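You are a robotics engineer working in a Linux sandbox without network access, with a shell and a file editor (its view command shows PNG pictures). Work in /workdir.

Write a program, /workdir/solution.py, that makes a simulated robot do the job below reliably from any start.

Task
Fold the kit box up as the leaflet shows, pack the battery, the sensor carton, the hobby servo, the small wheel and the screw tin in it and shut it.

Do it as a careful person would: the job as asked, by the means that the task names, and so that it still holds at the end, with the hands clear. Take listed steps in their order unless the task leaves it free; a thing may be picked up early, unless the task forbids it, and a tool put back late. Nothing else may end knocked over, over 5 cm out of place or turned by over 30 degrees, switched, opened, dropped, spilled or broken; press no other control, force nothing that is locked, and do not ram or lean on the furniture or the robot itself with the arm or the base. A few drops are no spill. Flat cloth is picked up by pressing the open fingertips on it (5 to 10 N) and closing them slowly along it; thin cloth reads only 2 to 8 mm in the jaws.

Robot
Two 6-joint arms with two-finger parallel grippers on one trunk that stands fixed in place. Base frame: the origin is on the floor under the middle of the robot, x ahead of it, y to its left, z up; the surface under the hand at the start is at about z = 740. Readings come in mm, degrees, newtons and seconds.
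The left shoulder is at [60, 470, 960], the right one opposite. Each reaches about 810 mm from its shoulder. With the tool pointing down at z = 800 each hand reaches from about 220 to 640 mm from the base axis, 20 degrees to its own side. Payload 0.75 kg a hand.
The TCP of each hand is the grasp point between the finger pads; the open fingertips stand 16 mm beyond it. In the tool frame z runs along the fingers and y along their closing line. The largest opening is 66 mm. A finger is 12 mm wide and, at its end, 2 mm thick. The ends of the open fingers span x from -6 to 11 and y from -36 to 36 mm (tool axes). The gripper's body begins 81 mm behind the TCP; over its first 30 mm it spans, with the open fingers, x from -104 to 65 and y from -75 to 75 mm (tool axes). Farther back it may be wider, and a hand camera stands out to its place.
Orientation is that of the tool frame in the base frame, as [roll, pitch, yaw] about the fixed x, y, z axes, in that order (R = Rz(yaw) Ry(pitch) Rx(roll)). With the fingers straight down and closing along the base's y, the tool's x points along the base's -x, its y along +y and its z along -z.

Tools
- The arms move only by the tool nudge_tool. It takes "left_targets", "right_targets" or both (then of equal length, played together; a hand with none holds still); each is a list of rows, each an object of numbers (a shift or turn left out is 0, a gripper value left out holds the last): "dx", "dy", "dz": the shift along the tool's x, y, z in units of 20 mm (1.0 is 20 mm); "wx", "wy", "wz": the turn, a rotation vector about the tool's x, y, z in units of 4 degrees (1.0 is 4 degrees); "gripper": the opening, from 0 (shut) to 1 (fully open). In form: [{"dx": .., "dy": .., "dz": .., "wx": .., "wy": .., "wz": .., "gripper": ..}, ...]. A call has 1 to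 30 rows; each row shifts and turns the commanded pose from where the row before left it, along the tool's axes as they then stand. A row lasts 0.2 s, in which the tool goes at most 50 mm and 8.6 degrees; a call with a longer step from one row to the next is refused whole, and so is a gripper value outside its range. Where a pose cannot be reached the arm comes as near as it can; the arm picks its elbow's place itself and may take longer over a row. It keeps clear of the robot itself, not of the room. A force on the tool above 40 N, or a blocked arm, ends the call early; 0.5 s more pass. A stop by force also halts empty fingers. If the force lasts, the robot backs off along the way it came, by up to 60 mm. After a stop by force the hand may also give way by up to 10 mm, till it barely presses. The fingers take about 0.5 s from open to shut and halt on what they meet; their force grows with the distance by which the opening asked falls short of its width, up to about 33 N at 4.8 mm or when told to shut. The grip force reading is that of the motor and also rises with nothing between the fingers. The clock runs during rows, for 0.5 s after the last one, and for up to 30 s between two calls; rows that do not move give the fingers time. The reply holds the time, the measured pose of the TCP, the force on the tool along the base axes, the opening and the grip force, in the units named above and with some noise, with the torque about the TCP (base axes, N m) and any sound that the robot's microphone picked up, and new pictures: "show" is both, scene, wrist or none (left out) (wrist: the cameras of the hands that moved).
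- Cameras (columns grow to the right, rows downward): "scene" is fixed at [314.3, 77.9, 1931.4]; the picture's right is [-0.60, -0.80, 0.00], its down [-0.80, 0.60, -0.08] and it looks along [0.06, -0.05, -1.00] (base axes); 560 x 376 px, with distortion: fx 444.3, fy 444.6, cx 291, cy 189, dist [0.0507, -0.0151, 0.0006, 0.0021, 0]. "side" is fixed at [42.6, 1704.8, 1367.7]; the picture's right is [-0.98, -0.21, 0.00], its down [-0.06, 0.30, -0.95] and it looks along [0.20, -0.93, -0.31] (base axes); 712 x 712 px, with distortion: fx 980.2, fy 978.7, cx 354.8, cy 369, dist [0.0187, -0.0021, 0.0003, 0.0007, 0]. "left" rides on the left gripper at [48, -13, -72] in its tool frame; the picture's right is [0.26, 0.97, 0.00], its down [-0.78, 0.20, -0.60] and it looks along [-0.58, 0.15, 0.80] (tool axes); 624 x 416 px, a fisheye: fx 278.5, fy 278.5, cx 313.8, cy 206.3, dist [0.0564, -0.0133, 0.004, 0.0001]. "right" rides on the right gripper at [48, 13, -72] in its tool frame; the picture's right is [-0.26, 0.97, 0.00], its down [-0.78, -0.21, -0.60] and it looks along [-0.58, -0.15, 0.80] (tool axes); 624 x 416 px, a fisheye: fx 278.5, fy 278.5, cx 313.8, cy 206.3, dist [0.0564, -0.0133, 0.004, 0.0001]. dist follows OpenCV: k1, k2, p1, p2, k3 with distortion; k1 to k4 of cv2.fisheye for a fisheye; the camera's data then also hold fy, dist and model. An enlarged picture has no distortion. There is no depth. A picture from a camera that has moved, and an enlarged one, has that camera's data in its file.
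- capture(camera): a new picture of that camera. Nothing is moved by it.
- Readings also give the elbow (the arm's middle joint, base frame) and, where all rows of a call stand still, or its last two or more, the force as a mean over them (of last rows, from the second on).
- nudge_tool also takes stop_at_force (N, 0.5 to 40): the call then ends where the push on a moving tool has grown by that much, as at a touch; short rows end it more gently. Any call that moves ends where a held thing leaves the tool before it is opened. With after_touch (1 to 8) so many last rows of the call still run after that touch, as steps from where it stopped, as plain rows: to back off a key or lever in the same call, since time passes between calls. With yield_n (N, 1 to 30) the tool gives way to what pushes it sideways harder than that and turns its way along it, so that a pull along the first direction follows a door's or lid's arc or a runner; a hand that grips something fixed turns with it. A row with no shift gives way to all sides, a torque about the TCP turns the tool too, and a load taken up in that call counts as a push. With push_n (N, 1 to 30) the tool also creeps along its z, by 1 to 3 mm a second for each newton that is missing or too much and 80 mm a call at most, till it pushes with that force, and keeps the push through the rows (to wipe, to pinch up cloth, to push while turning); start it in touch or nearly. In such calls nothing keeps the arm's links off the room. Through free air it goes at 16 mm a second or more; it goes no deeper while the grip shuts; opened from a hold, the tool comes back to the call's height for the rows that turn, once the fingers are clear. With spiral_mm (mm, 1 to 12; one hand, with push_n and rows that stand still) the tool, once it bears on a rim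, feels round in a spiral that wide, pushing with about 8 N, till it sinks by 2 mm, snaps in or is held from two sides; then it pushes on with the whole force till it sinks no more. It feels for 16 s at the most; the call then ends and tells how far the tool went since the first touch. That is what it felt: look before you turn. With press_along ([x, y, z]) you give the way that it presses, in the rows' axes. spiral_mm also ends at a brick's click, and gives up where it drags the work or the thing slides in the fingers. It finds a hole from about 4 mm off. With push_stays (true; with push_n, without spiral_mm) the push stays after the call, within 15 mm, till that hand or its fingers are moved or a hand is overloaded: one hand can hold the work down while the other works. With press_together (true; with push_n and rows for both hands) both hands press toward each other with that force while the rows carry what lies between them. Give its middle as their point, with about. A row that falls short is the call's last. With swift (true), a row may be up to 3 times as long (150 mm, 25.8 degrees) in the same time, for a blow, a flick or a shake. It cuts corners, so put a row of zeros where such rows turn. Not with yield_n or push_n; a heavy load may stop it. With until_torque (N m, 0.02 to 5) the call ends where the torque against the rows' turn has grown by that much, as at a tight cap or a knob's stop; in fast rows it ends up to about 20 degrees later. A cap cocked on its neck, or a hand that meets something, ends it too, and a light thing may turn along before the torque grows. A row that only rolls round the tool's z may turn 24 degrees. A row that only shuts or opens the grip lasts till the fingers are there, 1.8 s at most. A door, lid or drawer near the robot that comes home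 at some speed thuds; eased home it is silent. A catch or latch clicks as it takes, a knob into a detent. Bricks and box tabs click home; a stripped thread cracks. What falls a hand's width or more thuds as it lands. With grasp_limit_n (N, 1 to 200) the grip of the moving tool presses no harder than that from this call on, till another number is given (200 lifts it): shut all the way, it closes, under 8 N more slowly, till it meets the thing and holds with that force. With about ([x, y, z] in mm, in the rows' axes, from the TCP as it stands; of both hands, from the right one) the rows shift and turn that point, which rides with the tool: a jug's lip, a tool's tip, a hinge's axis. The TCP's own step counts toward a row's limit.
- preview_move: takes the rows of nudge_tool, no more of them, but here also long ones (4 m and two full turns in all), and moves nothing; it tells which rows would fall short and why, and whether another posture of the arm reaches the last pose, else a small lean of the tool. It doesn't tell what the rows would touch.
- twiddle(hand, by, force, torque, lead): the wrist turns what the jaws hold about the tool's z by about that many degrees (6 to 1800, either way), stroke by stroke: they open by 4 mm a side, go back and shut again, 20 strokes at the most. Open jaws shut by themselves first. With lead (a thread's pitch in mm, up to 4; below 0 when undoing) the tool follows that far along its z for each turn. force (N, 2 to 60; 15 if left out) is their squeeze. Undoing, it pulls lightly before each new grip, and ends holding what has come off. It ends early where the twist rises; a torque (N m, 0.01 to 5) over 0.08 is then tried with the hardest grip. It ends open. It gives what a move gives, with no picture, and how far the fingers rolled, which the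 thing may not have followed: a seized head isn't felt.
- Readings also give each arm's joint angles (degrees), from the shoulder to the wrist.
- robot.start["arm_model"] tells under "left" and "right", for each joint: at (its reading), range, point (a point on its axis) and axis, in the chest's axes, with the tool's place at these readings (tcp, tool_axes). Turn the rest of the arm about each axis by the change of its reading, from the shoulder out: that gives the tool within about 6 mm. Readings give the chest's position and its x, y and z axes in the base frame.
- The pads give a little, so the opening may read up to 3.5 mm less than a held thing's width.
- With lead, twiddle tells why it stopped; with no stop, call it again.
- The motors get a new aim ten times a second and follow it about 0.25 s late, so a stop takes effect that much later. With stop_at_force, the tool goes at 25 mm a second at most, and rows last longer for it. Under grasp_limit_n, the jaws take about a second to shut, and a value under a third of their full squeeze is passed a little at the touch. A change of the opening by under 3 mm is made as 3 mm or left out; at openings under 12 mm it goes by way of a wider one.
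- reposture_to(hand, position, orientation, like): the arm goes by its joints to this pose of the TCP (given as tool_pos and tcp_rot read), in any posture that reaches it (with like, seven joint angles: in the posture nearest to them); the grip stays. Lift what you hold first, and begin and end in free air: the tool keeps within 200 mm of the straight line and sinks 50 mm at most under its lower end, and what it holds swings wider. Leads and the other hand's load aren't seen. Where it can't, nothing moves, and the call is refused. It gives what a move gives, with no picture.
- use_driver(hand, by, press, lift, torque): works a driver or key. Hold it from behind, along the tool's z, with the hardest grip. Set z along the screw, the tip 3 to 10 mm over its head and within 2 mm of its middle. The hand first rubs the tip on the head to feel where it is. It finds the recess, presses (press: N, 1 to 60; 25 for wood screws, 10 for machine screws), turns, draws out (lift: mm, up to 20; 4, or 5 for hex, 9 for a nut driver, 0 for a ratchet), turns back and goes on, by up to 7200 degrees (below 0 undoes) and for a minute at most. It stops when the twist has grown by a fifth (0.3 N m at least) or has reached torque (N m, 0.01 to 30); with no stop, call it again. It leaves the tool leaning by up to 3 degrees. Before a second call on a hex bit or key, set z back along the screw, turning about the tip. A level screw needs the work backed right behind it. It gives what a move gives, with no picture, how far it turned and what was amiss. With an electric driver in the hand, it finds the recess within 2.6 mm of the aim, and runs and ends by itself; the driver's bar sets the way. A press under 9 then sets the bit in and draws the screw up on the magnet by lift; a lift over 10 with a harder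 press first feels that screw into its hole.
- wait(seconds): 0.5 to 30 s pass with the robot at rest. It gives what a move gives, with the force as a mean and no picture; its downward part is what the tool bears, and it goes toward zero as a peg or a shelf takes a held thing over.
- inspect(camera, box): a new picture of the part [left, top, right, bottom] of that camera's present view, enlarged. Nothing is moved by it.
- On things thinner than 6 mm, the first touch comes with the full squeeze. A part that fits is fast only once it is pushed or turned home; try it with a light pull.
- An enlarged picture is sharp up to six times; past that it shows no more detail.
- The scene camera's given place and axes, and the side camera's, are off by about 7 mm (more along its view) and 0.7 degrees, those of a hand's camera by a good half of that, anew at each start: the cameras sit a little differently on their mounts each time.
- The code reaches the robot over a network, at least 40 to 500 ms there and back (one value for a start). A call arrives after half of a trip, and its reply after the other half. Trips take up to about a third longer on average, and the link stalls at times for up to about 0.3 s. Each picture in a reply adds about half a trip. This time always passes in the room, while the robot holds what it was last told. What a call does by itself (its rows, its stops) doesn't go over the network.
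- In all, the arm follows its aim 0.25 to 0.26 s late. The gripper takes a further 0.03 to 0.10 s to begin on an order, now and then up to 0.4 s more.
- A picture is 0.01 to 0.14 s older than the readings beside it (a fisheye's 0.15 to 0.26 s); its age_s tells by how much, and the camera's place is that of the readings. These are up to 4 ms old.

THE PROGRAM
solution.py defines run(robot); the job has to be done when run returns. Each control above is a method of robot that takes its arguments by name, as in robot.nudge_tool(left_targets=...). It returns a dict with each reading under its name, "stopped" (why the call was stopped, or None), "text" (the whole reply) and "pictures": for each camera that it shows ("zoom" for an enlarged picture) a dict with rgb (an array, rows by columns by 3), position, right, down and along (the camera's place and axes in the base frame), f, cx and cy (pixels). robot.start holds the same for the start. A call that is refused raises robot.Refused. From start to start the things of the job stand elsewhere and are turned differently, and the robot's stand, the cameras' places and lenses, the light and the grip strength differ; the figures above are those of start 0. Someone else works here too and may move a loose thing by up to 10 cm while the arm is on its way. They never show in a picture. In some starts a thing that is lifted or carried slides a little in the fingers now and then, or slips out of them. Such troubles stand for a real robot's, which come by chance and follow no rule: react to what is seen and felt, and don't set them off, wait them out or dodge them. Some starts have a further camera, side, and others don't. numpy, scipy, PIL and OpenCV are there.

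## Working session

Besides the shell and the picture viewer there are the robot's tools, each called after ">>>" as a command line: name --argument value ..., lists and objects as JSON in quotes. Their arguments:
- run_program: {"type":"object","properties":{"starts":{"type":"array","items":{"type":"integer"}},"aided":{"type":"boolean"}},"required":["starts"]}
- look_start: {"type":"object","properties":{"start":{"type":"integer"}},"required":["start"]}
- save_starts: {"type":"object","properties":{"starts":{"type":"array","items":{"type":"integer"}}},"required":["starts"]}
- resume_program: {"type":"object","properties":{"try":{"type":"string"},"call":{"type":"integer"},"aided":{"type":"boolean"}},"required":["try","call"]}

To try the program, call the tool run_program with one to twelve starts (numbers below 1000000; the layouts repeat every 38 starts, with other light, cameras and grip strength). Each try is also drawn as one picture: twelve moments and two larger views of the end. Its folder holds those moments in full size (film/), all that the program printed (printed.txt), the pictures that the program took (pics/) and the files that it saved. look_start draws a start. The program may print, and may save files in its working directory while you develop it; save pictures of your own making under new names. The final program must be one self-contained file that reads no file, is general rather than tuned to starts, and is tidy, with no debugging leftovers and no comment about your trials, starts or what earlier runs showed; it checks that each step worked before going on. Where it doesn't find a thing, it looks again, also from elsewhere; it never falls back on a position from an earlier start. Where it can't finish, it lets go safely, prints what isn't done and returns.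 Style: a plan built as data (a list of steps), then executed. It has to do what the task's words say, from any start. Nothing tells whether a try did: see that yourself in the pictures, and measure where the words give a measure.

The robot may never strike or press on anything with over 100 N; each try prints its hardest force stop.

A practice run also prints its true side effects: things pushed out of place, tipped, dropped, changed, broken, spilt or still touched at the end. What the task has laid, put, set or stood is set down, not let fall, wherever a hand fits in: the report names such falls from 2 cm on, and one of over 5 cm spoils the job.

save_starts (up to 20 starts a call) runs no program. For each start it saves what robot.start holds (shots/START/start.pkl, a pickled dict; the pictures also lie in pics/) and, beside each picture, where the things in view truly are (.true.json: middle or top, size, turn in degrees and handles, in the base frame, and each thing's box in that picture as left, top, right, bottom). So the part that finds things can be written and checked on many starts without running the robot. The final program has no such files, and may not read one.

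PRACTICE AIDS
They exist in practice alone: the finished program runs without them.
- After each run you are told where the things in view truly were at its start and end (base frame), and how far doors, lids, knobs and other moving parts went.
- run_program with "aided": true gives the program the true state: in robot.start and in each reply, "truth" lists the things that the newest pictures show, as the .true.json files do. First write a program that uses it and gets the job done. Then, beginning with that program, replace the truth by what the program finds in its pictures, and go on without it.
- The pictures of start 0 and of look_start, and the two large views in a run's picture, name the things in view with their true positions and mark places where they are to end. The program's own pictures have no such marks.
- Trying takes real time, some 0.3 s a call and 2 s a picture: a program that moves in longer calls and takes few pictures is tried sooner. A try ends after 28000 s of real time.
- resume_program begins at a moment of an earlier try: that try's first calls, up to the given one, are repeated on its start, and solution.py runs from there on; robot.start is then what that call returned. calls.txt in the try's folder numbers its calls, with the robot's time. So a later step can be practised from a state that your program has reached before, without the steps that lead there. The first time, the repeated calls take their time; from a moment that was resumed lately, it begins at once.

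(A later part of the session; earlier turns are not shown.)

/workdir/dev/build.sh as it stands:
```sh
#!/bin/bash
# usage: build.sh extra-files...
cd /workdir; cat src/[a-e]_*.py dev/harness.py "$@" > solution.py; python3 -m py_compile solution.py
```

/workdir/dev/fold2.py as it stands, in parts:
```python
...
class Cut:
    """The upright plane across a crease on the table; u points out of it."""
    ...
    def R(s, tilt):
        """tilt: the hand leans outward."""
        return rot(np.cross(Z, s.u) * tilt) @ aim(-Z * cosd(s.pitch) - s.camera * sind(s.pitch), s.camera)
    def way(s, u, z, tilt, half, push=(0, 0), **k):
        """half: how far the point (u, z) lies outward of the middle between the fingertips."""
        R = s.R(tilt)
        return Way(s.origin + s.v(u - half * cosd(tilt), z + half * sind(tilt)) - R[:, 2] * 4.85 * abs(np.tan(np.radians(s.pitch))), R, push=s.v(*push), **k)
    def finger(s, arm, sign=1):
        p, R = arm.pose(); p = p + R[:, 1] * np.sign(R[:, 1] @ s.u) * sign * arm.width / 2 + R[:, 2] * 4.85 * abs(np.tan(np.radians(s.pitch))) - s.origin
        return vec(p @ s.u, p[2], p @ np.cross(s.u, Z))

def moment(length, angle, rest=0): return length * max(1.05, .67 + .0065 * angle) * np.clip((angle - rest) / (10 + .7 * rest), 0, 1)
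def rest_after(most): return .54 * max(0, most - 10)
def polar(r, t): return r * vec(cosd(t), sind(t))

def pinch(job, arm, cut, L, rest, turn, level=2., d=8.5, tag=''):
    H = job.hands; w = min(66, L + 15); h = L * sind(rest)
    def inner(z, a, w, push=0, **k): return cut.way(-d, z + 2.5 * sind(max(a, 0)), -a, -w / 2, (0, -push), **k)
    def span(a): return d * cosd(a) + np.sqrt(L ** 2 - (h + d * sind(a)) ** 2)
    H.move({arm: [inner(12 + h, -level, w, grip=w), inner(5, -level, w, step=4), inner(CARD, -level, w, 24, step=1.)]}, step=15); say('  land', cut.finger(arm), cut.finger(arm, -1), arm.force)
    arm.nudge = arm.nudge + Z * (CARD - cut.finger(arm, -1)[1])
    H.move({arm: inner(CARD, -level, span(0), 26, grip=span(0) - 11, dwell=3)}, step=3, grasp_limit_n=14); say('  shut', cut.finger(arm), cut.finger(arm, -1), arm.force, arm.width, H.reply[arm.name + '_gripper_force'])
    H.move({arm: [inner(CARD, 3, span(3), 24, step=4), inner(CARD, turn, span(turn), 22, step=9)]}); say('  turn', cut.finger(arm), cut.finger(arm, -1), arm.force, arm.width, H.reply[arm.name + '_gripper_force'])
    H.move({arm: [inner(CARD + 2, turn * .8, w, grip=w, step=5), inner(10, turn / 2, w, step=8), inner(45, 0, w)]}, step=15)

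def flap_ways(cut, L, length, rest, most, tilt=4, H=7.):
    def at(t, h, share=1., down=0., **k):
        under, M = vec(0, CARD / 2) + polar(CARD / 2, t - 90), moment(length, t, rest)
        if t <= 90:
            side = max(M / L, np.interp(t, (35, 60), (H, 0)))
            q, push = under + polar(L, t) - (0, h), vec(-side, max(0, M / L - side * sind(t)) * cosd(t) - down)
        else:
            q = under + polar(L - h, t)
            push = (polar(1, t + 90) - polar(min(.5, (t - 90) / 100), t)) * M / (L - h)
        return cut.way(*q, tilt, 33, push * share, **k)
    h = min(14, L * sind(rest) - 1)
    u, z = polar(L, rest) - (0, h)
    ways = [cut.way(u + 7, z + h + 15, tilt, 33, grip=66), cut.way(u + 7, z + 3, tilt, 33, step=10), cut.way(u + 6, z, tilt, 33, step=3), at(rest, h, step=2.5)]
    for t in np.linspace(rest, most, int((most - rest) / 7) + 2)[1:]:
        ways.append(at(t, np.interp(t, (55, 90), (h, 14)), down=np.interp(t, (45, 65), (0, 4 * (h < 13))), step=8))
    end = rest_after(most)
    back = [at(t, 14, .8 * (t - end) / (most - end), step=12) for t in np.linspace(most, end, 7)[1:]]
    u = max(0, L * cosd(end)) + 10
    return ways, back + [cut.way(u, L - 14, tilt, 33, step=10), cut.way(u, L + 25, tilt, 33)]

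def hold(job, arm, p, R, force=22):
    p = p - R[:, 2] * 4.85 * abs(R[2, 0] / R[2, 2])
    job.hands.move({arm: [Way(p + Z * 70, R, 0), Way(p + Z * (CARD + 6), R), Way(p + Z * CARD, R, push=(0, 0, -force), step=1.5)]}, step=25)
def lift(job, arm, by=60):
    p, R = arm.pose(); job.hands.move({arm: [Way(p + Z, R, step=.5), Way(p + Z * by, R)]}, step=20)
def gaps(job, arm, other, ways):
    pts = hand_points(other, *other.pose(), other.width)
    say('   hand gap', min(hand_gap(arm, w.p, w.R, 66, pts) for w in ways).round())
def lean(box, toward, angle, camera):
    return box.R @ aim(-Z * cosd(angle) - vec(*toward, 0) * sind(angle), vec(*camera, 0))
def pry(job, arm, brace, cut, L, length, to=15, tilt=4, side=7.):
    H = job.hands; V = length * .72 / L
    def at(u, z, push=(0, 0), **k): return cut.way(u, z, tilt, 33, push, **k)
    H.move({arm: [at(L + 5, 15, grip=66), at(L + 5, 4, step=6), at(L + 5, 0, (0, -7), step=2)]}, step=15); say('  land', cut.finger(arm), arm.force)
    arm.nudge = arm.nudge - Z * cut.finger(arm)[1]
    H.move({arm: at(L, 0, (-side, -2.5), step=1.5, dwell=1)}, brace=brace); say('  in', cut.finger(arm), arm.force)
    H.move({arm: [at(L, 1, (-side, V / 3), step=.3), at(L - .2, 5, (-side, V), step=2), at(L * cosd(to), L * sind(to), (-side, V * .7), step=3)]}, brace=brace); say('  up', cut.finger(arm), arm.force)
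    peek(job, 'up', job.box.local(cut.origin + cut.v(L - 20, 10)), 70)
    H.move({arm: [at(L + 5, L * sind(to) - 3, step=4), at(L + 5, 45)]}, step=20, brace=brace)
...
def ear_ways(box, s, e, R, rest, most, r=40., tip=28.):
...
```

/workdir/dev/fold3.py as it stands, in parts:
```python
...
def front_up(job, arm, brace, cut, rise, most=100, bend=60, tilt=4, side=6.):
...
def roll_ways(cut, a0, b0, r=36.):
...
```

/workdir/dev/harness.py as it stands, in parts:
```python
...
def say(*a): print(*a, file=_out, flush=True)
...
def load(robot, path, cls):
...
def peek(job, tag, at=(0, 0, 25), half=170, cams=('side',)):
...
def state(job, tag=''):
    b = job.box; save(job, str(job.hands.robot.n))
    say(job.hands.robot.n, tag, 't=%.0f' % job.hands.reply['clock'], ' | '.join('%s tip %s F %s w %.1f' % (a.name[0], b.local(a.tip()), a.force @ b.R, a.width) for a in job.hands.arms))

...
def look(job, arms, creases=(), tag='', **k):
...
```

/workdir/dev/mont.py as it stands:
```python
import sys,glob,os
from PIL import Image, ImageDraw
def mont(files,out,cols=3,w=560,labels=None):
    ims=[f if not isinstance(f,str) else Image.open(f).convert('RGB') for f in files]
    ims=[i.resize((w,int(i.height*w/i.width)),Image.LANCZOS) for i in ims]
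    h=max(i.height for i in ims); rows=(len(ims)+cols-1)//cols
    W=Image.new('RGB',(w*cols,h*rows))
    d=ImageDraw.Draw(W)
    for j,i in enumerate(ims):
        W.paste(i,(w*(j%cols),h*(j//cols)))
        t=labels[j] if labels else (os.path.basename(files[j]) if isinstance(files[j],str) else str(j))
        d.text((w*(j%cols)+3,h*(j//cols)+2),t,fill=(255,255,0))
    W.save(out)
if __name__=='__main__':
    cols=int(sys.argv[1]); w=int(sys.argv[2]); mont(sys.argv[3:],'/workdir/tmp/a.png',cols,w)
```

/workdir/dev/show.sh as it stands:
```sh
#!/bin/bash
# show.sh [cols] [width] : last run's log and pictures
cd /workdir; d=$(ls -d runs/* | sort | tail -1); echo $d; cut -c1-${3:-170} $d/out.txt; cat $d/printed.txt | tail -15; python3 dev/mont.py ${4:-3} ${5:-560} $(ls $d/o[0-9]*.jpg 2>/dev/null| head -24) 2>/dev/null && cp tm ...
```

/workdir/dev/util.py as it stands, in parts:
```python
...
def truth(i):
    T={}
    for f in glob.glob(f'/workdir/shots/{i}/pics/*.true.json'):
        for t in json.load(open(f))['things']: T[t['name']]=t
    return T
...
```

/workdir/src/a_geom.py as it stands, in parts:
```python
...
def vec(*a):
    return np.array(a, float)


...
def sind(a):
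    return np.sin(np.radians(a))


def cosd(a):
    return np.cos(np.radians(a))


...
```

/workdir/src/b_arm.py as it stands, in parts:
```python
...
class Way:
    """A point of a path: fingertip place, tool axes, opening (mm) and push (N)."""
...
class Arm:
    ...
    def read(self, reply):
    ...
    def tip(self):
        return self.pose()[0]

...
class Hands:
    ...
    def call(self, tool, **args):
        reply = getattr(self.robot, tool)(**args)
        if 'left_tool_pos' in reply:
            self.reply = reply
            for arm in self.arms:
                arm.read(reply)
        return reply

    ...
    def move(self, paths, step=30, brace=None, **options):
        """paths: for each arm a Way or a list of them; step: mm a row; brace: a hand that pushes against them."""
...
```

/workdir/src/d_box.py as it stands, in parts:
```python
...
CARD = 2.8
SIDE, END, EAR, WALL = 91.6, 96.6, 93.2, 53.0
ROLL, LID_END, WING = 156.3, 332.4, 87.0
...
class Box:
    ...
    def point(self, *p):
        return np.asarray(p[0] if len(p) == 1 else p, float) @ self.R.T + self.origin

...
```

View /workdir/tmp/a.png

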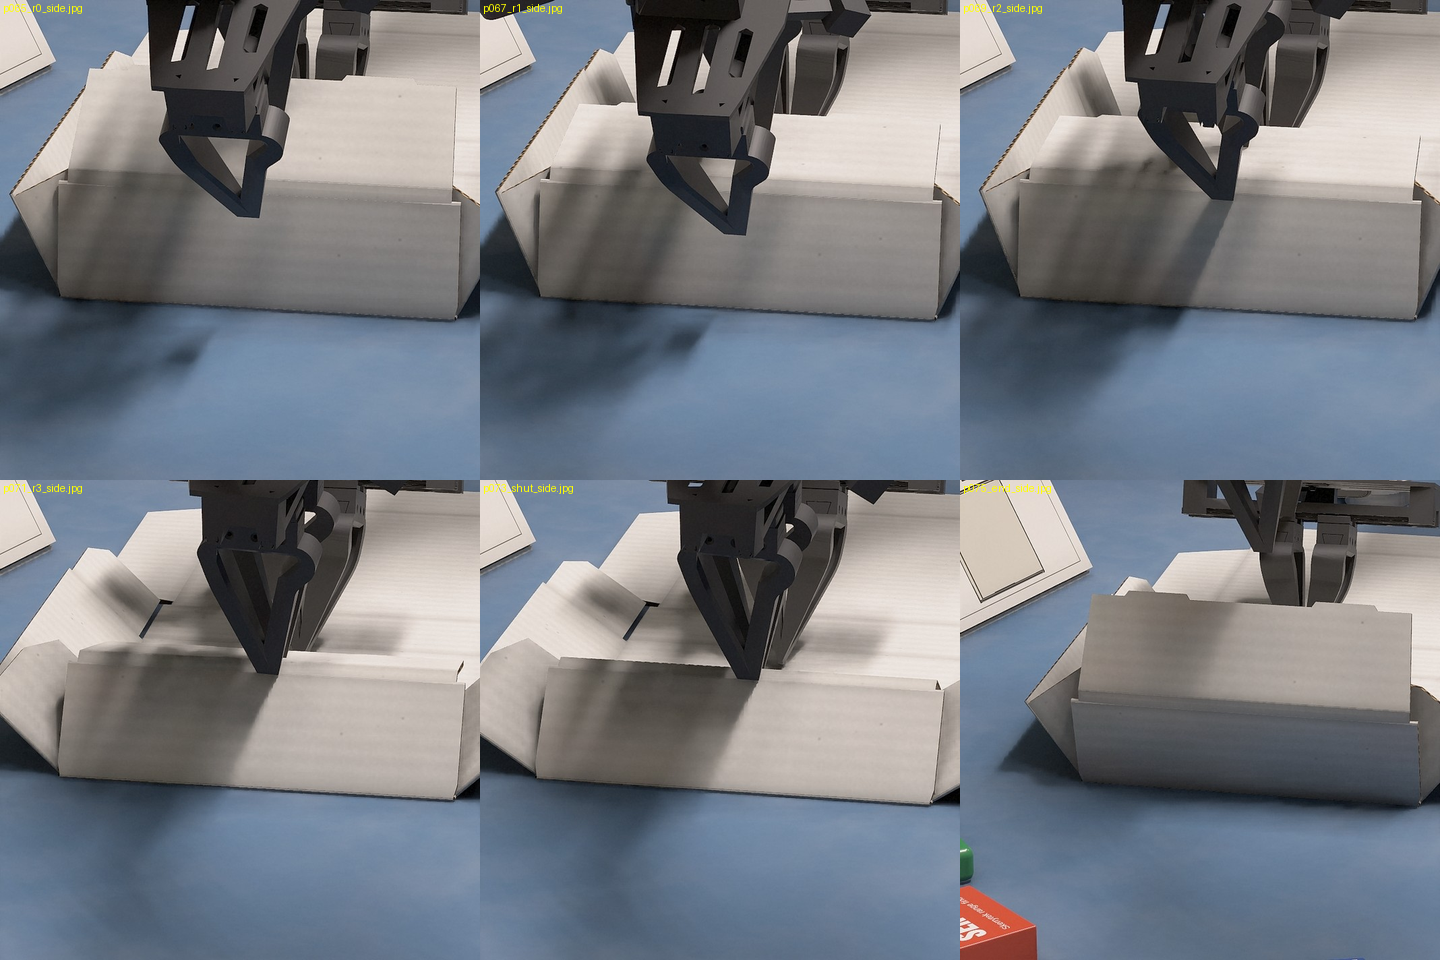

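```bash
cd /workdir
cat > dev/e21.py <<'EOF'
def run(robot):
    job = load(robot, '026_start0/ck_34.pkl', Job)
    H, box = job.hands, job.box; F, K = H.arms; P = box.point; s = -1; box.fold['side', 1] = 67
    name = ('side', s); sides = [('side', 1), ('side', -1)]
    def cut(): return Cut(box, (s * SIDE, -60), (s, 0), (0, -1), 15 if s > 0 else 20)
    for secs in (5, 15, 30):
        ways, back = flap_ways(cut(), 51.7, 186, box.fold[name], 135)
        H.move({F: ways}, brace=K); peek(job, 'most'); say(cut().finger(F), F.force)
        H.call('wait', seconds=secs); peek(job, 'held'); say(cut().finger(F), F.force)
        H.move({F: back}, brace=K); peek(job, 'rel')
        H.call('wait', seconds=10); peek(job, 'late'); box.fold[name] = H.robot.truth['kit box left side']['now']
    H.call('wait', seconds=30); peek(job, 'late')
EOF
dev/build.sh dev/job0.py dev/fold2.py dev/fold3.py dev/e21.py
```

```text
(no output)
```

>>> resume_program --try "026_start0" --call 34 --aided true

```text
start 0: the program ran to its end; ended at 213 s after 26 calls; force stops 0; side effects: kit box is still touched; picture: runs/033_start0/film.png
truly, at the start (base frame, mm): kit box middle [410.0, 48.0, 741.0], turned 179.0 degrees; battery middle [540.0, 304.0, 749.0], turned 128.0 degrees; kit box inside top [410.0, 46.0, 743.0], turned 179.0 degrees; sensor carton middle [483.0, 406.0, 750.0], turned -41.0 degrees; hobby servo middle [301.0, 436.0, 750.0], turned 20.0 degrees; small wheel middle [341.0, -412.0, 750.0], turned 125.0 degrees; screw tin middle [435.0, -381.0, 750.0], turned 57.0 degrees; kit box right back ear middle [289.0, -72.0, 741.0], turned to 0.0 degrees (shut 90.0, open 0.0); kit box back wall middle [407.0, -76.0, 741.0], turned to -0.0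 degrees (shut 90.0, open 0.0); kit box right lid wing middle [296.0, -194.0, 741.0], turned to 0.0 degrees (shut 90.0, open 0.0); kit box lid middle [404.0, -194.0, 741.0], turned to 0.0 degrees (shut 90.0, open 0.0); kit box right side middle [292.0, 51.0, 741.0], turned to 0.0 degrees (shut 90.0, open 0.0); kit box wall top middle [414.0, 201.0, 741.0], turned to -0.0 degrees (shut 90.0, open 0.0); kit box front wall middle [413.0, 171.0, 741.0], turned to -0.0 degrees (shut 90.0, open 0.0); kit box inner wall middle [415.0, 230.0, 741.0], turned to -0.0 degrees (shut 90.0, open 0.0); kit box right front ear middle [295.0, 173.0, 741.0], turned to -0.0 degrees (shut 90.0, open 0.0)
truly, at the end (base frame, mm): kit box middle [400.0, 55.0, 741.0], turned -176.0 degrees; battery middle [540.0, 304.0, 749.0], turned 128.0 degrees; kit box inside top [400.0, 54.0, 743.0], turned -176.0 degrees; sensor carton middle [483.0, 406.0, 750.0], turned -41.0 degrees; hobby servo middle [301.0, 436.0, 750.0], turned 20.0 degrees; small wheel middle [341.0, -412.0, 750.0], turned 125.0 degrees; screw tin middle [435.0, -381.0, 750.0], turned 57.0 degrees; kit box back wall middle [409.0, -68.0, 742.0], turned to 0.3 degrees (shut 90.0, open 0.0); kit box right back ear middle [307.0, -74.0, 766.0], turned to -0.4 degrees (shut 90.0, open 0.0); kit box left side middle [496.0, 62.0, 768.0], turned to 80.1 degrees (shut 90.0, open 0.0); kit box right side middle [298.0, 48.0, 766.0], turned to 66.7 degrees (shut 90.0, open 0.0); kit box left front ear middle [488.0, 184.0, 768.0], turned to -1.1 degrees (shut 90.0, open 0.0); kit box left back ear middle [505.0, -60.0, 767.0], turned to -1.0 degrees (shut 90.0, open 0.0); kit box front wall middle [392.0, 178.0, 742.0], turned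 to -0.0 degrees (shut 90.0, open 0.0); kit box wall top middle [390.0, 208.0, 742.0], turned to -0.0 degrees (shut 90.0, open 0.0); kit box lid middle [417.0, -185.0, 742.0], turned to -0.3 degrees (shut 90.0, open 0.0)
truly, parts that move: kit box right back ear turns from 90 (shut) to 0 (open) degrees: 0 at the start, -0.4 to 0 on the way, -0.4 at the end; kit box back wall turns from 90 (shut) to 0 (open) degrees: -0 at the start, -0 to 0.3 on the way, 0.3 at the end; kit box right lid wing turns from 90 (shut) to 0 (open) degrees: 0 at the start, 0 to 0 on the way, 0 at the end; kit box lid turns from 90 (shut) to 0 (open) degrees: 0 at the start, -0.3 to 0 on the way, -0.3 at the end; kit box right side turns from 90 (shut) to 0 (open) degrees: 0 at the start, 0 to 66.9 on the way, 66.7 at the end; kit box wall top turns from 90 (shut) to 0 (open) degrees: -0 at the start, -0 to -0 on the way, -0 at the end; kit box front wall turns from 90 (shut) to 0 (open) degrees: -0 at the start, -0 to -0 on the way, -0 at the end; kit box inner wall turns from 90 (shut) to 0 (open) degrees: -0 at the start, -0 to -0 on the way, -0 at the end
```

```bash
cd /workdir; dev/show.sh 3 480 200 3 540
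```

```text
runs/033_start0
36 most side Lback_ear=-1 Lfront_ear=-1 Lside=135 Rside=67 box [402.0, 54.0, 741.0] -177.0
[-25.   29.2  -0. ] [ 8.1 -3.8  0.9]
38 held side Lback_ear=-1 Lfront_ear=-1 Lside=135 Rside=67 box [402.0, 54.0, 741.0] -177.0
[-25.7  29.2  -0.7] [ 7.1 -2.9  1.1]
40 rel side Lback_ear=-1 Lfront_ear=-1 Lside=79 Rside=67 box [402.0, 54.0, 741.0] -177.0
42 late side Lback_ear=-1 Lfront_ear=-1 Lside=79 Rside=67 box [402.0, 54.0, 741.0] -177.0
44 most side Lback_ear=-1 Lfront_ear=-1 Lside=135 Rside=67 box [402.0, 54.0, 741.0] -177.0
[-26.1  29.6  -0.9] [ 6.5 -2.6  2.7]
46 held side Lback_ear=-1 Lfront_ear=-1 Lside=134 Rside=67 box [401.0, 54.0, 741.0] -177.0
[-26.6  29.9  -1.7] [ 5.5 -1.8  0.3]
48 rel side Lback_ear=-1 Lfront_ear=-1 Lside=80 Rside=67 box [401.0, 54.0, 741.0] -177.0
50 late side Lback_ear=-1 Lfront_ear=-1 Lside=80 Rside=67 box [401.0, 55.0, 741.0] -177.0
52 most side Lback_ear=-1 Lfront_ear=-1 Lside=135 Rside=67 box [401.0, 55.0, 741.0] -177.0
[-27.2  29.5   0.3] [ 5.8 -4.   2.3]
54 held side Lback_ear=-1 Lfront_ear=-1 Lside=134 Rside=67 box [400.0, 55.0, 741.0] -176.0
[-28.4  30.   -0.9] [ 4.8 -1.8  0.3]
56 rel side Lback_ear=-1 Lfront_ear=-1 Lside=80 Rside=67 box [400.0, 55.0, 741.0] -176.0
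58 late side Lback_ear=-1 Lfront_ear=-1 Lside=80 Rside=67 box [400.0, 55.0, 741.0] -176.0
60 late side Lback_ear=-1 Lfront_ear=-1 Lside=80 Rside=67 box [400.0, 55.0, 741.0] -176.0
```

```bash
cd /workdir
cat > dev/e21.py <<'EOF'
def run(robot):
    job = load(robot, '026_start0/ck_34.pkl', Job)
    H, box = job.hands, job.box; F, K = H.arms; P = box.point; s = -1; box.fold['side', 1] = 67
    name = ('side', s); sides = [('side', 1), ('side', -1)]
    def cut(): return Cut(box, (s * SIDE, -60), (s, 0), (0, -1), 15 if s > 0 else 20)
    for most in (148, 160):
        ways, back = flap_ways(cut(), 51.7, 186, box.fold[name], most)
        H.move({F: ways}, brace=K); peek(job, 'most', (s * 70, 0, 20), 130); say(cut().finger(F), F.force)
        H.call('wait', seconds=6); peek(job, 'held', (s * 70, 0, 20), 130); say(cut().finger(F), F.force)
        H.move({F: back}, brace=K); peek(job, 'rel')
        box.fold[name] = H.robot.truth['kit box left side']['now']; state(job)
    name = ('front ear', s); R = lean(box, (0, -1), 8, (0, -1))
    H.move({F: Way(P(0, -110, 120), cut().R(0), dwell=1)}, show='wrist'); look(job, [F], sides, 'rel')
    ways, back = ear_ways(box, s, -1, R, 0, 120)
    H.move({F: ways}, step=20, brace=K); peek(job, 'ear', (s * 60, -90, 30), 110); H.call('wait', seconds=4)
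    H.move({F: back}, step=20, brace=K); peek(job, 'end'); state(job, 'end')
EOF
dev/build.sh dev/job0.py dev/fold2.py dev/fold3.py dev/e21.py
```

```text
(no output)
```

>>> resume_program --try "026_start0" --call 34 --aided true

```text
start 0: the program ran to its end; ended at 120 s after 18 calls; force stops 0; side effects: kit box is still touched; picture: runs/034_start0/film.png
truly, at the start (base frame, mm): kit box middle [410.0, 48.0, 741.0], turned 179.0 degrees; battery middle [540.0, 304.0, 749.0], turned 128.0 degrees; kit box inside top [410.0, 46.0, 743.0], turned 179.0 degrees; sensor carton middle [483.0, 406.0, 750.0], turned -41.0 degrees; hobby servo middle [301.0, 436.0, 750.0], turned 20.0 degrees; small wheel middle [341.0, -412.0, 750.0], turned 125.0 degrees; screw tin middle [435.0, -381.0, 750.0], turned 57.0 degrees; kit box right back ear middle [289.0, -72.0, 741.0], turned to 0.0 degrees (shut 90.0, open 0.0); kit box back wall middle [407.0, -76.0, 741.0], turned to -0.0 degrees (shut 90.0, open 0.0); kit box right lid wing middle [296.0, -194.0, 741.0], turned to 0.0 degrees (shut 90.0, open 0.0); kit box lid middle [404.0, -194.0, 741.0], turned to 0.0 degrees (shut 90.0, open 0.0); kit box right side middle [292.0, 51.0, 741.0], turned to 0.0 degrees (shut 90.0, open 0.0); kit box wall top middle [414.0, 201.0, 741.0], turned to -0.0 degrees (shut 90.0, open 0.0); kit box front wall middle [413.0, 171.0, 741.0], turned to -0.0 degrees (shut 90.0, open 0.0); kit box inner wall middle [415.0, 230.0, 741.0], turned to -0.0 degrees (shut 90.0, open 0.0); kit box right front ear middle [295.0, 173.0, 741.0], turned to -0.0 degrees (shut 90.0, open 0.0)
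truly, at the end (base frame, mm): kit box middle [401.0, 55.0, 741.0], turned -176.0 degrees; battery middle [540.0, 304.0, 749.0], turned 128.0 degrees; kit box inside top [401.0, 53.0, 743.0], turned -176.0 degrees; sensor carton middle [483.0, 406.0, 750.0], turned -41.0 degrees; hobby servo middle [301.0, 436.0, 750.0], turned 20.0 degrees; small wheel middle [341.0, -412.0, 750.0], turned 125.0 degrees; screw tin middle [435.0, -381.0, 750.0], turned 57.0 degrees; kit box back wall middle [409.0, -68.0, 742.0], turned to 0.4 degrees (shut 90.0, open 0.0); kit box left front ear middle [485.0, 183.0, 768.0], turned to 1.4 degrees (shut 90.0, open 0.0); kit box right back ear middle [307.0, -74.0, 766.0], turned to -0.4 degrees (shut 90.0, open 0.0); kit box right side middle [299.0, 48.0, 766.0], turned to 66.7 degrees (shut 90.0, open 0.0); kit box front wall middle [393.0, 178.0, 742.0], turned to -0.0 degrees (shut 90.0, open 0.0); kit box wall top middle [391.0, 208.0, 742.0], turned to 0.4 degrees (shut 90.0, open 0.0); kit box inner wall middle [389.0, 237.0, 742.0], turned to 1.2 degrees (shut 90.0, open 0.0); kit box left back ear middle [506.0, -61.0, 768.0], turned to -7.5 degrees (shut 90.0, open 0.0); kit box left side middle [494.0, 61.0, 768.0], turned to 85.3 degrees (shut 90.0, open 0.0)
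truly, parts that move: kit box right back ear turns from 90 (shut) to 0 (open) degrees: 0 at the start, -0.4 to 0 on the way, -0.4 at the end; kit box back wall turns from 90 (shut) to 0 (open) degrees: -0 at the start, -0 to 0.4 on the way, 0.4 at the end; kit box right lid wing turns from 90 (shut) to 0 (open) degrees: 0 at the start, 0 to 0 on the way, 0 at the end; kit box lid turns from 90 (shut) to 0 (open) degrees: 0 at the start, -0.2 to 0 on the way, -0.2 at the end; kit box right side turns from 90 (shut) to 0 (open) degrees: 0 at the start, 0 to 66.9 on the way, 66.7 at the end; kit box wall top turns from 90 (shut) to 0 (open) degrees: -0 at the start, -0 to 0.6 on the way, 0.4 at the end; kit box front wall turns from 90 (shut) to 0 (open) degrees: -0 at the start, -0.1 to -0 on the way, -0 at the end; kit box inner wall turns from 90 (shut) to 0 (open) degrees: -0 at the start, -0 to 1.2 on the way, 1.2 at the end
```

```bash
cd /workdir; dev/show.sh 4 400 200 3 540
```

```text
runs/034_start0
36 most side Lback_ear=-4 Lfront_ear=-4 Lside=137 Rside=67 box [402.0, 54.0, 741.0] -177.0
[-25.9  27.9  -0.6] [ 4.2 -1.2 10. ]
38 held side Lback_ear=-8 Lfront_ear=-8 Lside=139 Rside=67 box [402.0, 54.0, 741.0] -177.0
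[-26.8  27.3  -0.9] [ 5.6 -3.   7. ]
40 rel side Lback_ear=-1 Lfront_ear=-1 Lside=81 Rside=67 box [402.0, 54.0, 741.0] -177.0
40  t=91 l tip [-81.9 -60.5  81.7] F [-0.5  0.1 -1.7] w 65.9 | r tip [29.4 67.2  3.6] F [ 0.7  1.7 29. ] w 0.0
42 most side Lback_ear=-11 Lfront_ear=-11 Lside=140 Rside=67 box [402.0, 54.0, 741.0] -177.0
[-25.5  24.8   0.2] [ 2.4 -0.4 14.4]
44 held side Lback_ear=-21 Lfront_ear=-21 Lside=144 Rside=67 box [402.0, 54.0, 741.0] -177.0
[-27.4  23.3  -0.1] [ 3.3 -1.8 13.8]
46 rel side Lback_ear=-8 Lfront_ear=-8 Lside=85 Rside=67 box [401.0, 54.0, 741.0] -177.0
46  t=105 l tip [-77.9 -61.1  83.2] F [-1.2  0.9 -1.3] w 65.9 | r tip [29.5 66.9  3.7] F [ 0.   0.9 28.8] w 0.0
47 look rel [402.2  50.5 182.6] moved [1.  1.6 0.7] Rside=64(10/15) Lside=85(25/27) all 102/136 0.1s | Lback_ear=-8 Lfront_ear=-8 Lside=85 Rside=67 box [401.0, 54.0, 741.0] -177.0
49 ear side inner_wall=1 Lback_ear=-8 Lside=131 Rside=67 wall_top=1 box [401.0, 55.0, 741.0] -177.0
52 end side inner_wall=1 Lback_ear=-8 Lfront_ear=1 Lside=85 Rside=67 box [401.0, 55.0, 741.0] -176.0
52 end t=120 l tip [ -72.1 -132.3   83.4] F [-1.3 -0.  -1.3] w 0.0 | r tip [31.8 67.5  3.7] F [ 0.7  1.5 27.6] w 0.0
```

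View /workdir/tmp/a.png

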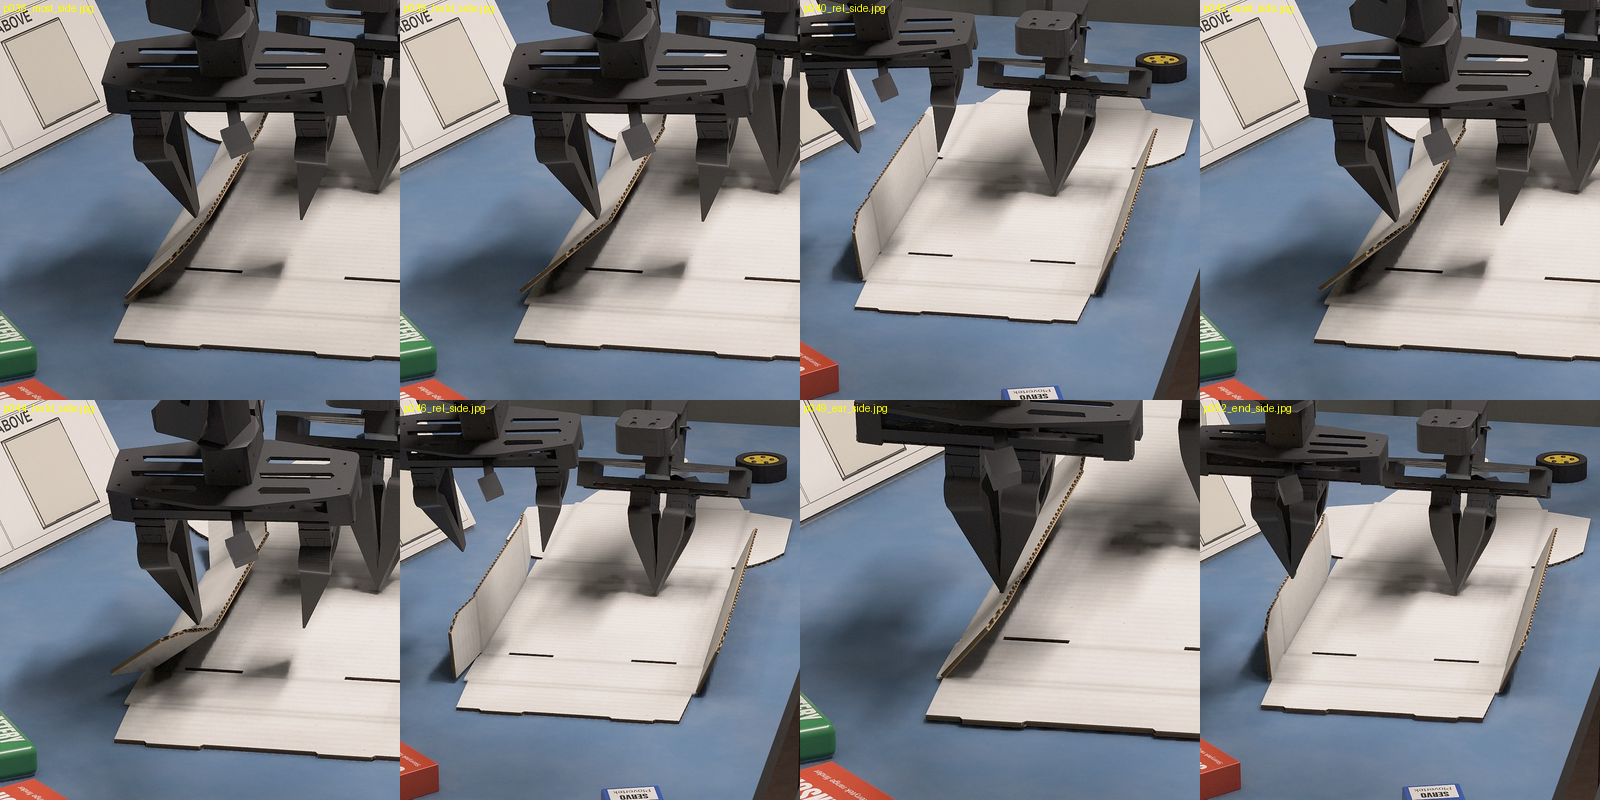

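```bash
cd /workdir
python3 - <<'EOF'
s=open('/workdir/dev/fold2.py').read()
s=s[:s.index('def pry(')]
s=s.replace("def rest_after(most): return .54 * max(0, most - 10)","def rest_after(most): return .6 * most")
s=s.replace("inner(CARD, turn, span(turn), 22, step=9)]","inner(CARD, turn, span(turn), 22, step=9, dwell=4)]")
s=s.replace("def flap_ways(cut, L, length, rest, most, tilt=4, H=7.):","def flap_ways(cut, L, length, rest, most, tilt=4, H=7., press=0.):")
s=s.replace("* M / (L - h)\n","* M / (L - h) + polar(k.pop('extra', 0), t + 90)\n")
s=s.replace("at(rest, h, step=2.5)]","at(rest, h, step=2.5, dwell=1)]")
s=s.replace("    end = rest_after(most)\n    back = [at(t, 14","    if press: ways.append(at(most + 1, 14, extra=press, step=.25))\n    end = rest_after(most)\n    back = [at(t, 14")
s+='''
def reach_of(R, sign, height, toward):
    """How far one finger stands out from the middle of its tip's inner edge in a level direction, up to this height."""
    foot = np.array([(x, sign * y, 0) for x in (4.9, -4.9) for y in (0, 2.5)]) @ R.T
    slope = np.array([(x, sign * y, -1) for x in (.21, -.35) for y in (.09, .42)]) @ R.T
    return (np.vstack([foot, foot + slope * ((height - foot[:, 2]) / slope[:, 2])[:, None]]) @ toward).max()

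def ear_ways(box, s, e, R, rest, most, r=44., tip=17., w=36.):
    sign = np.sign(R[:, 1] @ box.R[:, 0] * s); t = box.fold['side', s]
    def at(a, share=1., off=0., **k):
        ahead = box.R @ vec(-s * cosd(a), -e * sind(a), 0)
        p = box.point(s * (SIDE + tip * cosd(t) - r * sind(a)), e * (EAR + r * cosd(a)), tip)
        p = p - ahead * (reach_of(R, sign, 50 - tip, ahead) + 1.4 + off) - R[:, 1] * sign * w / 2
        return Way(p, R, push=ahead * share * moment(47, a, rest) / r, **k)
    first = at(rest, 0, 9)
    ways = [Way(first.p + Z * 60, R, w), first] + [at(a, step=9) for a in np.linspace(rest, most, int((most - rest) / 12) + 2)]
    end = rest_after(most)
    back = [at(a, (a - end) / (most - end), step=14) for a in np.linspace(most, end, 5)[1:]]
    return ways, back + [at(end, 0, 6), Way(at(end, 0, 6).p + Z * 60, R)]
'''
open('/workdir/dev/fold2.py','w').write(s)
EOF
cat > dev/e22.py <<'EOF'
def run(robot):
    job = load(robot, '008_start0/ck_cal.pkl', Job)
    H, box = job.hands, job.box; F, K = H.arms; P = box.point
    RK = lambda: lean(box, (0, 1), 20, (0, -1)); sides = [('side', 1), ('side', -1)]
    H.move({K: Way(P(0, 150, 120), lean(box, (0, 1), 20, (1, 0)), 0)})
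    H.move({K: Way(P(0, 120, 120), RK(), 0), F: Way(P(60, -90, 110), lean(box, (0, -1), 15, (0, -1)))})
    hold(job, K, P(0, 45, 0), RK()); state(job, 'held')
    for s in (1, -1):
        name = ('side', s)
        def cut(): return Cut(box, (s * SIDE, -60), (s, 0), (0, -1), 15 if s > 0 else 20)
        H.move({F: cut().way(50, 70, 0, 33, dwell=1)}, show='wrist'); look(job, [F], [('side', 1)] if s < 0 else [], 'pre')
        for _ in range(2):
            pinch(job, F, cut(), 51.7, box.fold[name], 34); box.fold[name] = 14; look(job, [F], [name], 'p1')
            if box.fold[name] > 7: break
        ways, back = flap_ways(cut(), 51.7, 186, box.fold[name], 141, press=7); gaps(job, F, K, ways + back)
        H.move({F: ways}, brace=K); H.call('wait', seconds=5); peek(job, 'most'); state(job, 'most'); say(cut().finger(F), F.goal[0] - F.tip())
        H.move({F: back}, brace=K); box.fold[name] = 84
        H.move({F: Way(P(0, -110, 120), cut().R(0), dwell=1)}, show='wrist'); look(job, [F], [name], 'rel')
    state(job, 'sides')
    for s in (-1, 1):
        name = ('front ear', s); R = Cut(box, (s * SIDE, -60), (s, 0), (0, -1), 20).R(6)
        ways, back = ear_ways(box, s, -1, R, -8, 125); gaps(job, F, K, ways + back)
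        H.move({F: ways}, step=20, brace=K); H.call('wait', seconds=3); state(job, 'ear'); say(F.goal[0] - F.tip()); peek(job, 'ear', (s * 60, -90, 30), 110)
        H.move({F: back}, step=20, brace=K); box.fold[name] = 73
        H.move({F: Way(P(0, -150, 130), R, 66, dwell=1)}, show='wrist'); look(job, [F], sides + [name], 'rel')
    peek(job, 'end'); state(job, 'end')
EOF
dev/build.sh dev/job0.py dev/fold2.py dev/fold3.py dev/e22.py
```

```text
(no output)
```

>>> resume_program --try "008_start0" --call 8 --aided true

```text
start 0: the program ran to its end; ended at 117 s after 38 calls; force stops 0; side effects: kit box is still touched; picture: runs/035_start0/film.png
truly, at the start (base frame, mm): kit box middle [410.0, 48.0, 741.0], turned 179.0 degrees; battery middle [540.0, 304.0, 749.0], turned 128.0 degrees; kit box inside top [410.0, 46.0, 743.0], turned 179.0 degrees; sensor carton middle [483.0, 406.0, 750.0], turned -41.0 degrees; hobby servo middle [301.0, 436.0, 750.0], turned 20.0 degrees; small wheel middle [341.0, -412.0, 750.0], turned 125.0 degrees; screw tin middle [435.0, -381.0, 750.0], turned 57.0 degrees; kit box right back ear middle [289.0, -72.0, 741.0], turned to 0.0 degrees (shut 90.0, open 0.0); kit box back wall middle [407.0, -76.0, 741.0], turned to -0.0 degrees (shut 90.0, open 0.0); kit box right lid wing middle [296.0, -194.0, 741.0], turned to 0.0 degrees (shut 90.0, open 0.0); kit box lid middle [404.0, -194.0, 741.0], turned to 0.0 degrees (shut 90.0, open 0.0); kit box right side middle [292.0, 51.0, 741.0], turned to 0.0 degrees (shut 90.0, open 0.0); kit box wall top middle [414.0, 201.0, 741.0], turned to -0.0 degrees (shut 90.0, open 0.0); kit box front wall middle [413.0, 171.0, 741.0], turned to -0.0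 degrees (shut 90.0, open 0.0); kit box inner wall middle [415.0, 230.0, 741.0], turned to -0.0 degrees (shut 90.0, open 0.0); kit box right front ear middle [295.0, 173.0, 741.0], turned to -0.0 degrees (shut 90.0, open 0.0)
truly, at the end (base frame, mm): kit box middle [406.0, 50.0, 741.0], turned -179.0 degrees; battery middle [540.0, 304.0, 749.0], turned 128.0 degrees; kit box inside top [406.0, 48.0, 743.0], turned -179.0 degrees; sensor carton middle [483.0, 406.0, 750.0], turned -41.0 degrees; hobby servo middle [301.0, 436.0, 750.0], turned 20.0 degrees; small wheel middle [341.0, -412.0, 750.0], turned 125.0 degrees; screw tin middle [435.0, -381.0, 750.0], turned 57.0 degrees; kit box back wall middle [408.0, -74.0, 741.0], turned to 0.2 degrees (shut 90.0, open 0.0); kit box right side middle [309.0, 48.0, 768.0], turned to 78.6 degrees (shut 90.0, open 0.0); kit box right back ear middle [310.0, -74.0, 767.0], turned to -1.5 degrees (shut 90.0, open 0.0); kit box left side middle [503.0, 51.0, 767.0], turned to 77.5 degrees (shut 90.0, open 0.0); kit box left back ear middle [505.0, -72.0, 767.0], turned to -0.8 degrees (shut 90.0, open 0.0); kit box right front ear middle [335.0, 151.0, 773.0], turned to 71.5 degrees (shut 90.0, open 0.0); kit box left front ear middle [476.0, 155.0, 773.0], turned to 67.9 degrees (shut 90.0, open 0.0); kit box wall top middle [404.0, 203.0, 742.0], turned to -0.0 degrees (shut 90.0, open 0.0); kit box inner wall middle [404.0, 232.0, 742.0], turned to -0.0 degrees (shut 90.0, open 0.0)
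truly, parts that move: kit box right back ear turns from 90 (shut) to 0 (open) degrees: 0 at the start, -15.2 to 0.1 on the way, -1.5 at the end; kit box back wall turns from 90 (shut) to 0 (open) degrees: -0 at the start, -0 to 0.2 on the way, 0.2 at the end; kit box right lid wing turns from 90 (shut) to 0 (open) degrees: 0 at the start, 0 to 0 on the way, 0 at the end; kit box lid turns from 90 (shut) to 0 (open) degrees: 0 at the start, -0.1 to 0 on the way, -0.1 at the end; kit box right side turns from 90 (shut) to 0 (open) degrees: 0 at the start, 0 to 142 on the way, 78.6 at the end; kit box wall top turns from 90 (shut) to 0 (open) degrees: -0 at the start, -0 to -0 on the way, -0 at the end; kit box front wall turns from 90 (shut) to 0 (open) degrees: -0 at the start, -0 to 0.3 on the way, 0.1 at the end; kit box inner wall turns from 90 (shut) to 0 (open) degrees: -0 at the start, -0 to -0 on the way, -0 at the end
```

```bash
cd /workdir; dev/show.sh 5 330 230 3 540
```

```text
runs/035_start0
11 held t=32 l tip [ 60.  -88.  111.8] F [ 1.9 -1.8  1. ] w 65.9 | r tip [ 3.4 47.6  3.5] F [ 4.1  6.4 29.4] w 0.0
12 look pre [409.1  42.1 177.9] moved [-0.8 -0.5 -0.1]  all 182/188 0.1s |  box [410.0, 48.0, 741.0] 179.0
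  land [58.4  1.2  1.2] [-7.5  3.6  1.2] [ 0.3  0.5 29.9]
  shut [50.9  0.4  1.7] [-6.6  2.5  1.3] [-2.1  2.7 23. ] 57.5 11.9
  turn [39.9 32.1  2.9] [-3.5  2.9  2.2] [-2.8  3.3 19.3] 52.4 6.7
17 look p1 [408.4  42.  177.6] moved [-0.7 -0.1 -0.3] Rside=15(38/39) all 195/203 0.1s | Rside=14 box [410.0, 48.0, 741.0] 179.0
   hand gap 37.0
21 most side Rback_ear=-15 Rfront_ear=-15 Rside=142 box [410.0, 48.0, 741.0] 179.0
21 most t=57 l tip [ 30.1 -63.1  25.7] F [ 6.3 -1.6 10.2] w 65.9 | r tip [ 1.4 46.8  3.6] F [-3.2  0.6 23.6] w 0.0
[-28.7  22.6   2.3] [ 0.  -2.7  3.5]
23 look rel [409.8  42.6 178. ] moved [1.4 0.6 0.3] Rside=82(7/10) all 133/153 0.1s | Rback_ear=-2 Rfront_ear=-2 Rside=83 box [410.0, 48.0, 741.0] 179.0
24 look pre [410.2  41.5 178. ] moved [ 0.4 -1.2  0. ] Rside=81(1/1) all 138/142 0.1s | Rback_ear=-2 Rside=83 box [410.0, 48.0, 741.0] 179.0
  land [57.3 -1.9 -0.6] [-8.5  0.9  0.4] [ 1.3 -0.5 20.6]
  shut [52.   0.6 -0.8] [-8.4  2.8  0.2] [ 9.7 -6.7 13.7] 60.5 11.4
  turn [33.  30.7 -1.4] [-6.6  4.5 -1. ] [ 4.9 -4.4 11. ] 47.5 0.1
29 look p1 [410.2  42.6 178.7] moved [0.  1.1 0.7] Lside=9(38/39) all 159/164 0.1s | Lside=7 Rback_ear=-2 Rside=83 box [409.0, 48.0, 741.0] 179.0
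   hand gap 43.0
33 most side Lback_ear=-8 Lfront_ear=-8 Lside=139 Rback_ear=-2 Rside=83 box [406.0, 50.0, 741.0] -179.0
33 most t=86 l tip [-27.  -59.7  29.8] F [-8.4  3.1  4.7] w 65.9 | r tip [ 6.3 46.   3.7] F [ 2.  -2.3 23.7] w 0.0
[-31.8  26.2   1.6] [ 2.9  0.9 -0.1]
35 look rel [404.4  45.3 180.1] moved [-5.9  2.7  1.4] Lside=81(23/26) all 94/119 0.1s | Lback_ear=-1 Lfront_ear=-1 Lside=81 Rback_ear=-2 Rfront_ear=-2 Rside=83 box [406.0, 50.0, 741.0] -179.0
35 sides t=90 l tip [  -8.4 -108.5  119.7] F [-3.2  2.1 -1.2] w 65.6 | r tip [ 1.6 48.5  3.7] F [-1.3 -2.2 23.1] w 0.0
   hand gap 49.0
37 ear t=99 l tip [-34.6 -80.9  20.6] F [ 3.  -2.8  0.9] w 35.6 | r tip [ 1.6 48.5  3.7] F [-1.6 -0.6 22.7] w 0.0
[-3.3  0.1 -1.8]
38 ear side Lback_ear=-1 Lfront_ear=121 Lside=81 Rback_ear=-2 Rside=83 box [406.0, 50.0, 741.0] -179.0
40 look rel [404.7  45.4 180. ] moved [ 0.3  0.1 -0.1] Rside=80(6/13) Lside=77(22/29) Lfront_ear=68(8/28) all 114/178 0.2s | Lback_ear=-1 Lfront_ear=68 Lside=78 Rback_ear=-2 Rside=83 box [406.0, 49.0, 741.0] -179.0
   hand gap 55.0
42 ear t=112 l tip [ 32.5 -79.5  19.4] F [ 1.6 -2.9  1. ] w 35.9 | r tip [ 1.9 48.7  3.6] F [-0.7 -0.  25.4] w 0.0
[ 1.1  1.5 -0.6]
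43 ear side Lfront_ear=68 Lside=78 Rback_ear=-2 Rfront_ear=126 Rside=84 box [406.0, 49.0, 741.0] -179.0
45 look rel [405.   44.8 180. ] moved [ 0.3 -0.6 -0. ] Rside=78(2/15) Lside=77(29/30) Rfront_ear=74(11/27) all 119/178 0.2s | Lback_ear=-1 Lfront_ear=68 Lside=78 Rback_ear=-2 Rfront_ear=72 Rside=79 box [406.0, 50.0, 741.0] -179.0
46 end side Lback_ear=-1 Lfront_ear=68 Lside=78 Rback_ear=-2 Rfront_ear=72 Rside=79 box [406.0, 50.0, 741.0] -179.0
46 end t=116 l tip [   0.5 -150.2  130.4] F [ 0.4  0.  -1.3] w 65.9 | r tip [ 2.2 48.   3.7] F [-1.7 -1.4 26.6] w 0.0
```

View /workdir/tmp/a.png

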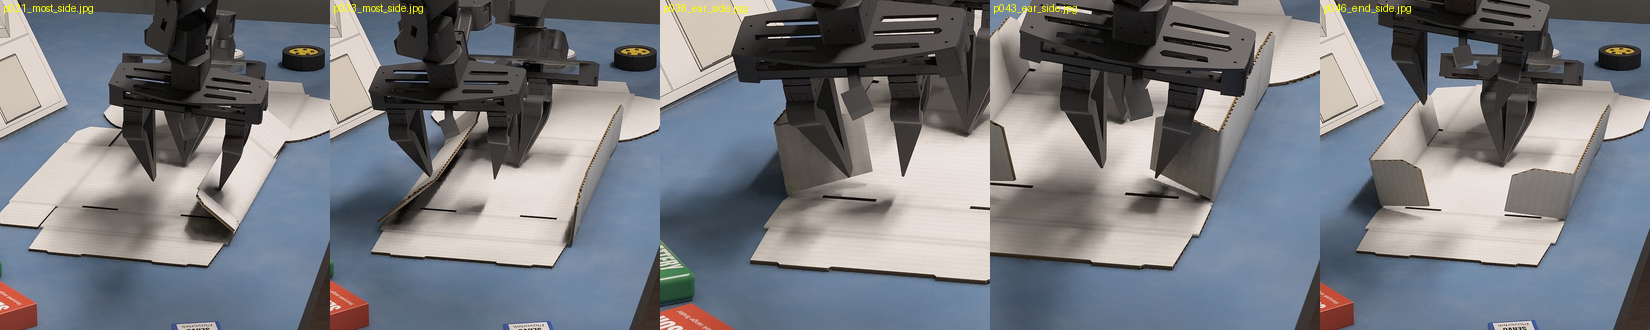

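```bash
cd /workdir; cat > dev/e23.py <<'EOF'
def run(robot):
    job = load(robot, '035_start0/ck_46.pkl', Job)
    H, box = job.hands, job.box; F, K = H.arms; P = box.point
    def cut(y=END): return Cut(box, (0, -y), (0, -1), (1, 0), 0)
    lift(job, K, 15); hold(job, K, P(0, 65, 0), lean(box, (0, 1), 20, (0, -1)))
    H.move({F: cut().way(110, 100, 0, 33, grip=66, dwell=1)}, show='wrist'); look(job, [F], [], 'pre')
    pinch(job, F, cut(ROLL), 50.1, 0, 40); box.fold['inner'] = 14;  look(job, [F], ['inner'], 'pin'); state(job, 'pin')
    front_up(job, F, K, cut(), 50 * sind(box.fold['inner']), 88, 40)
    box.fold.update(front=48, top=3, inner=17)
    H.move({F: cut().way(90, 130, 0, 33, grip=66, dwell=1)}, show='wrist'); look(job, [F], ['front', 'inner'], 'rel'); state(job, 'up')
    cut = cut()
    parts, last = roll_ways(cut, box.fold['front'], box.fold['top'] + box.fold['inner'])
    for i, ways in enumerate(parts):
        gaps(job, F, K, ways)
        ok = H.move({F: ways}, brace=K, step=15, grasp_limit_n=200); say(i, cut.finger(F, -1), cut.finger(F), F.force @ box.R, F.width, H.reply['left_gripper_force'], ways[-1].p - F.tip()); peek(job, 'r%d' % i, (0, -90, 35), 110); state(job)
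        if not ok: return
    last.grip = 0; last.dwell = 3
    H.move({F: last}, step=4, show='wrist'); say(cut.finger(F, -1), cut.finger(F), F.force @ box.R, F.width, H.reply['left_gripper_force']); peek(job, 'shut', (0, -90, 35), 110); state(job)
    H.move({F: [Way(last.p, last.R, 30, dwell=2), Way(last.p + Z * 60, last.R, 30), Way(P(0, -60, 130), lean(box, (0, 0), 0, (1, 0)), 66)]}, step=15, show='wrist')
    box.fold.update({'front': 90, 'top': 90, 'inner': 90, ('side', 1): 88, ('side', -1): 88, ('front ear', 1): 90, ('front ear', -1): 90}); look(job, [F], [], 'end')
    peek(job, 'end', (0, -90, 35), 130); state(job, 'end')
EOF
dev/build.sh dev/job0.py dev/fold2.py dev/fold3.py dev/e23.py
```

```text
(no output)
```

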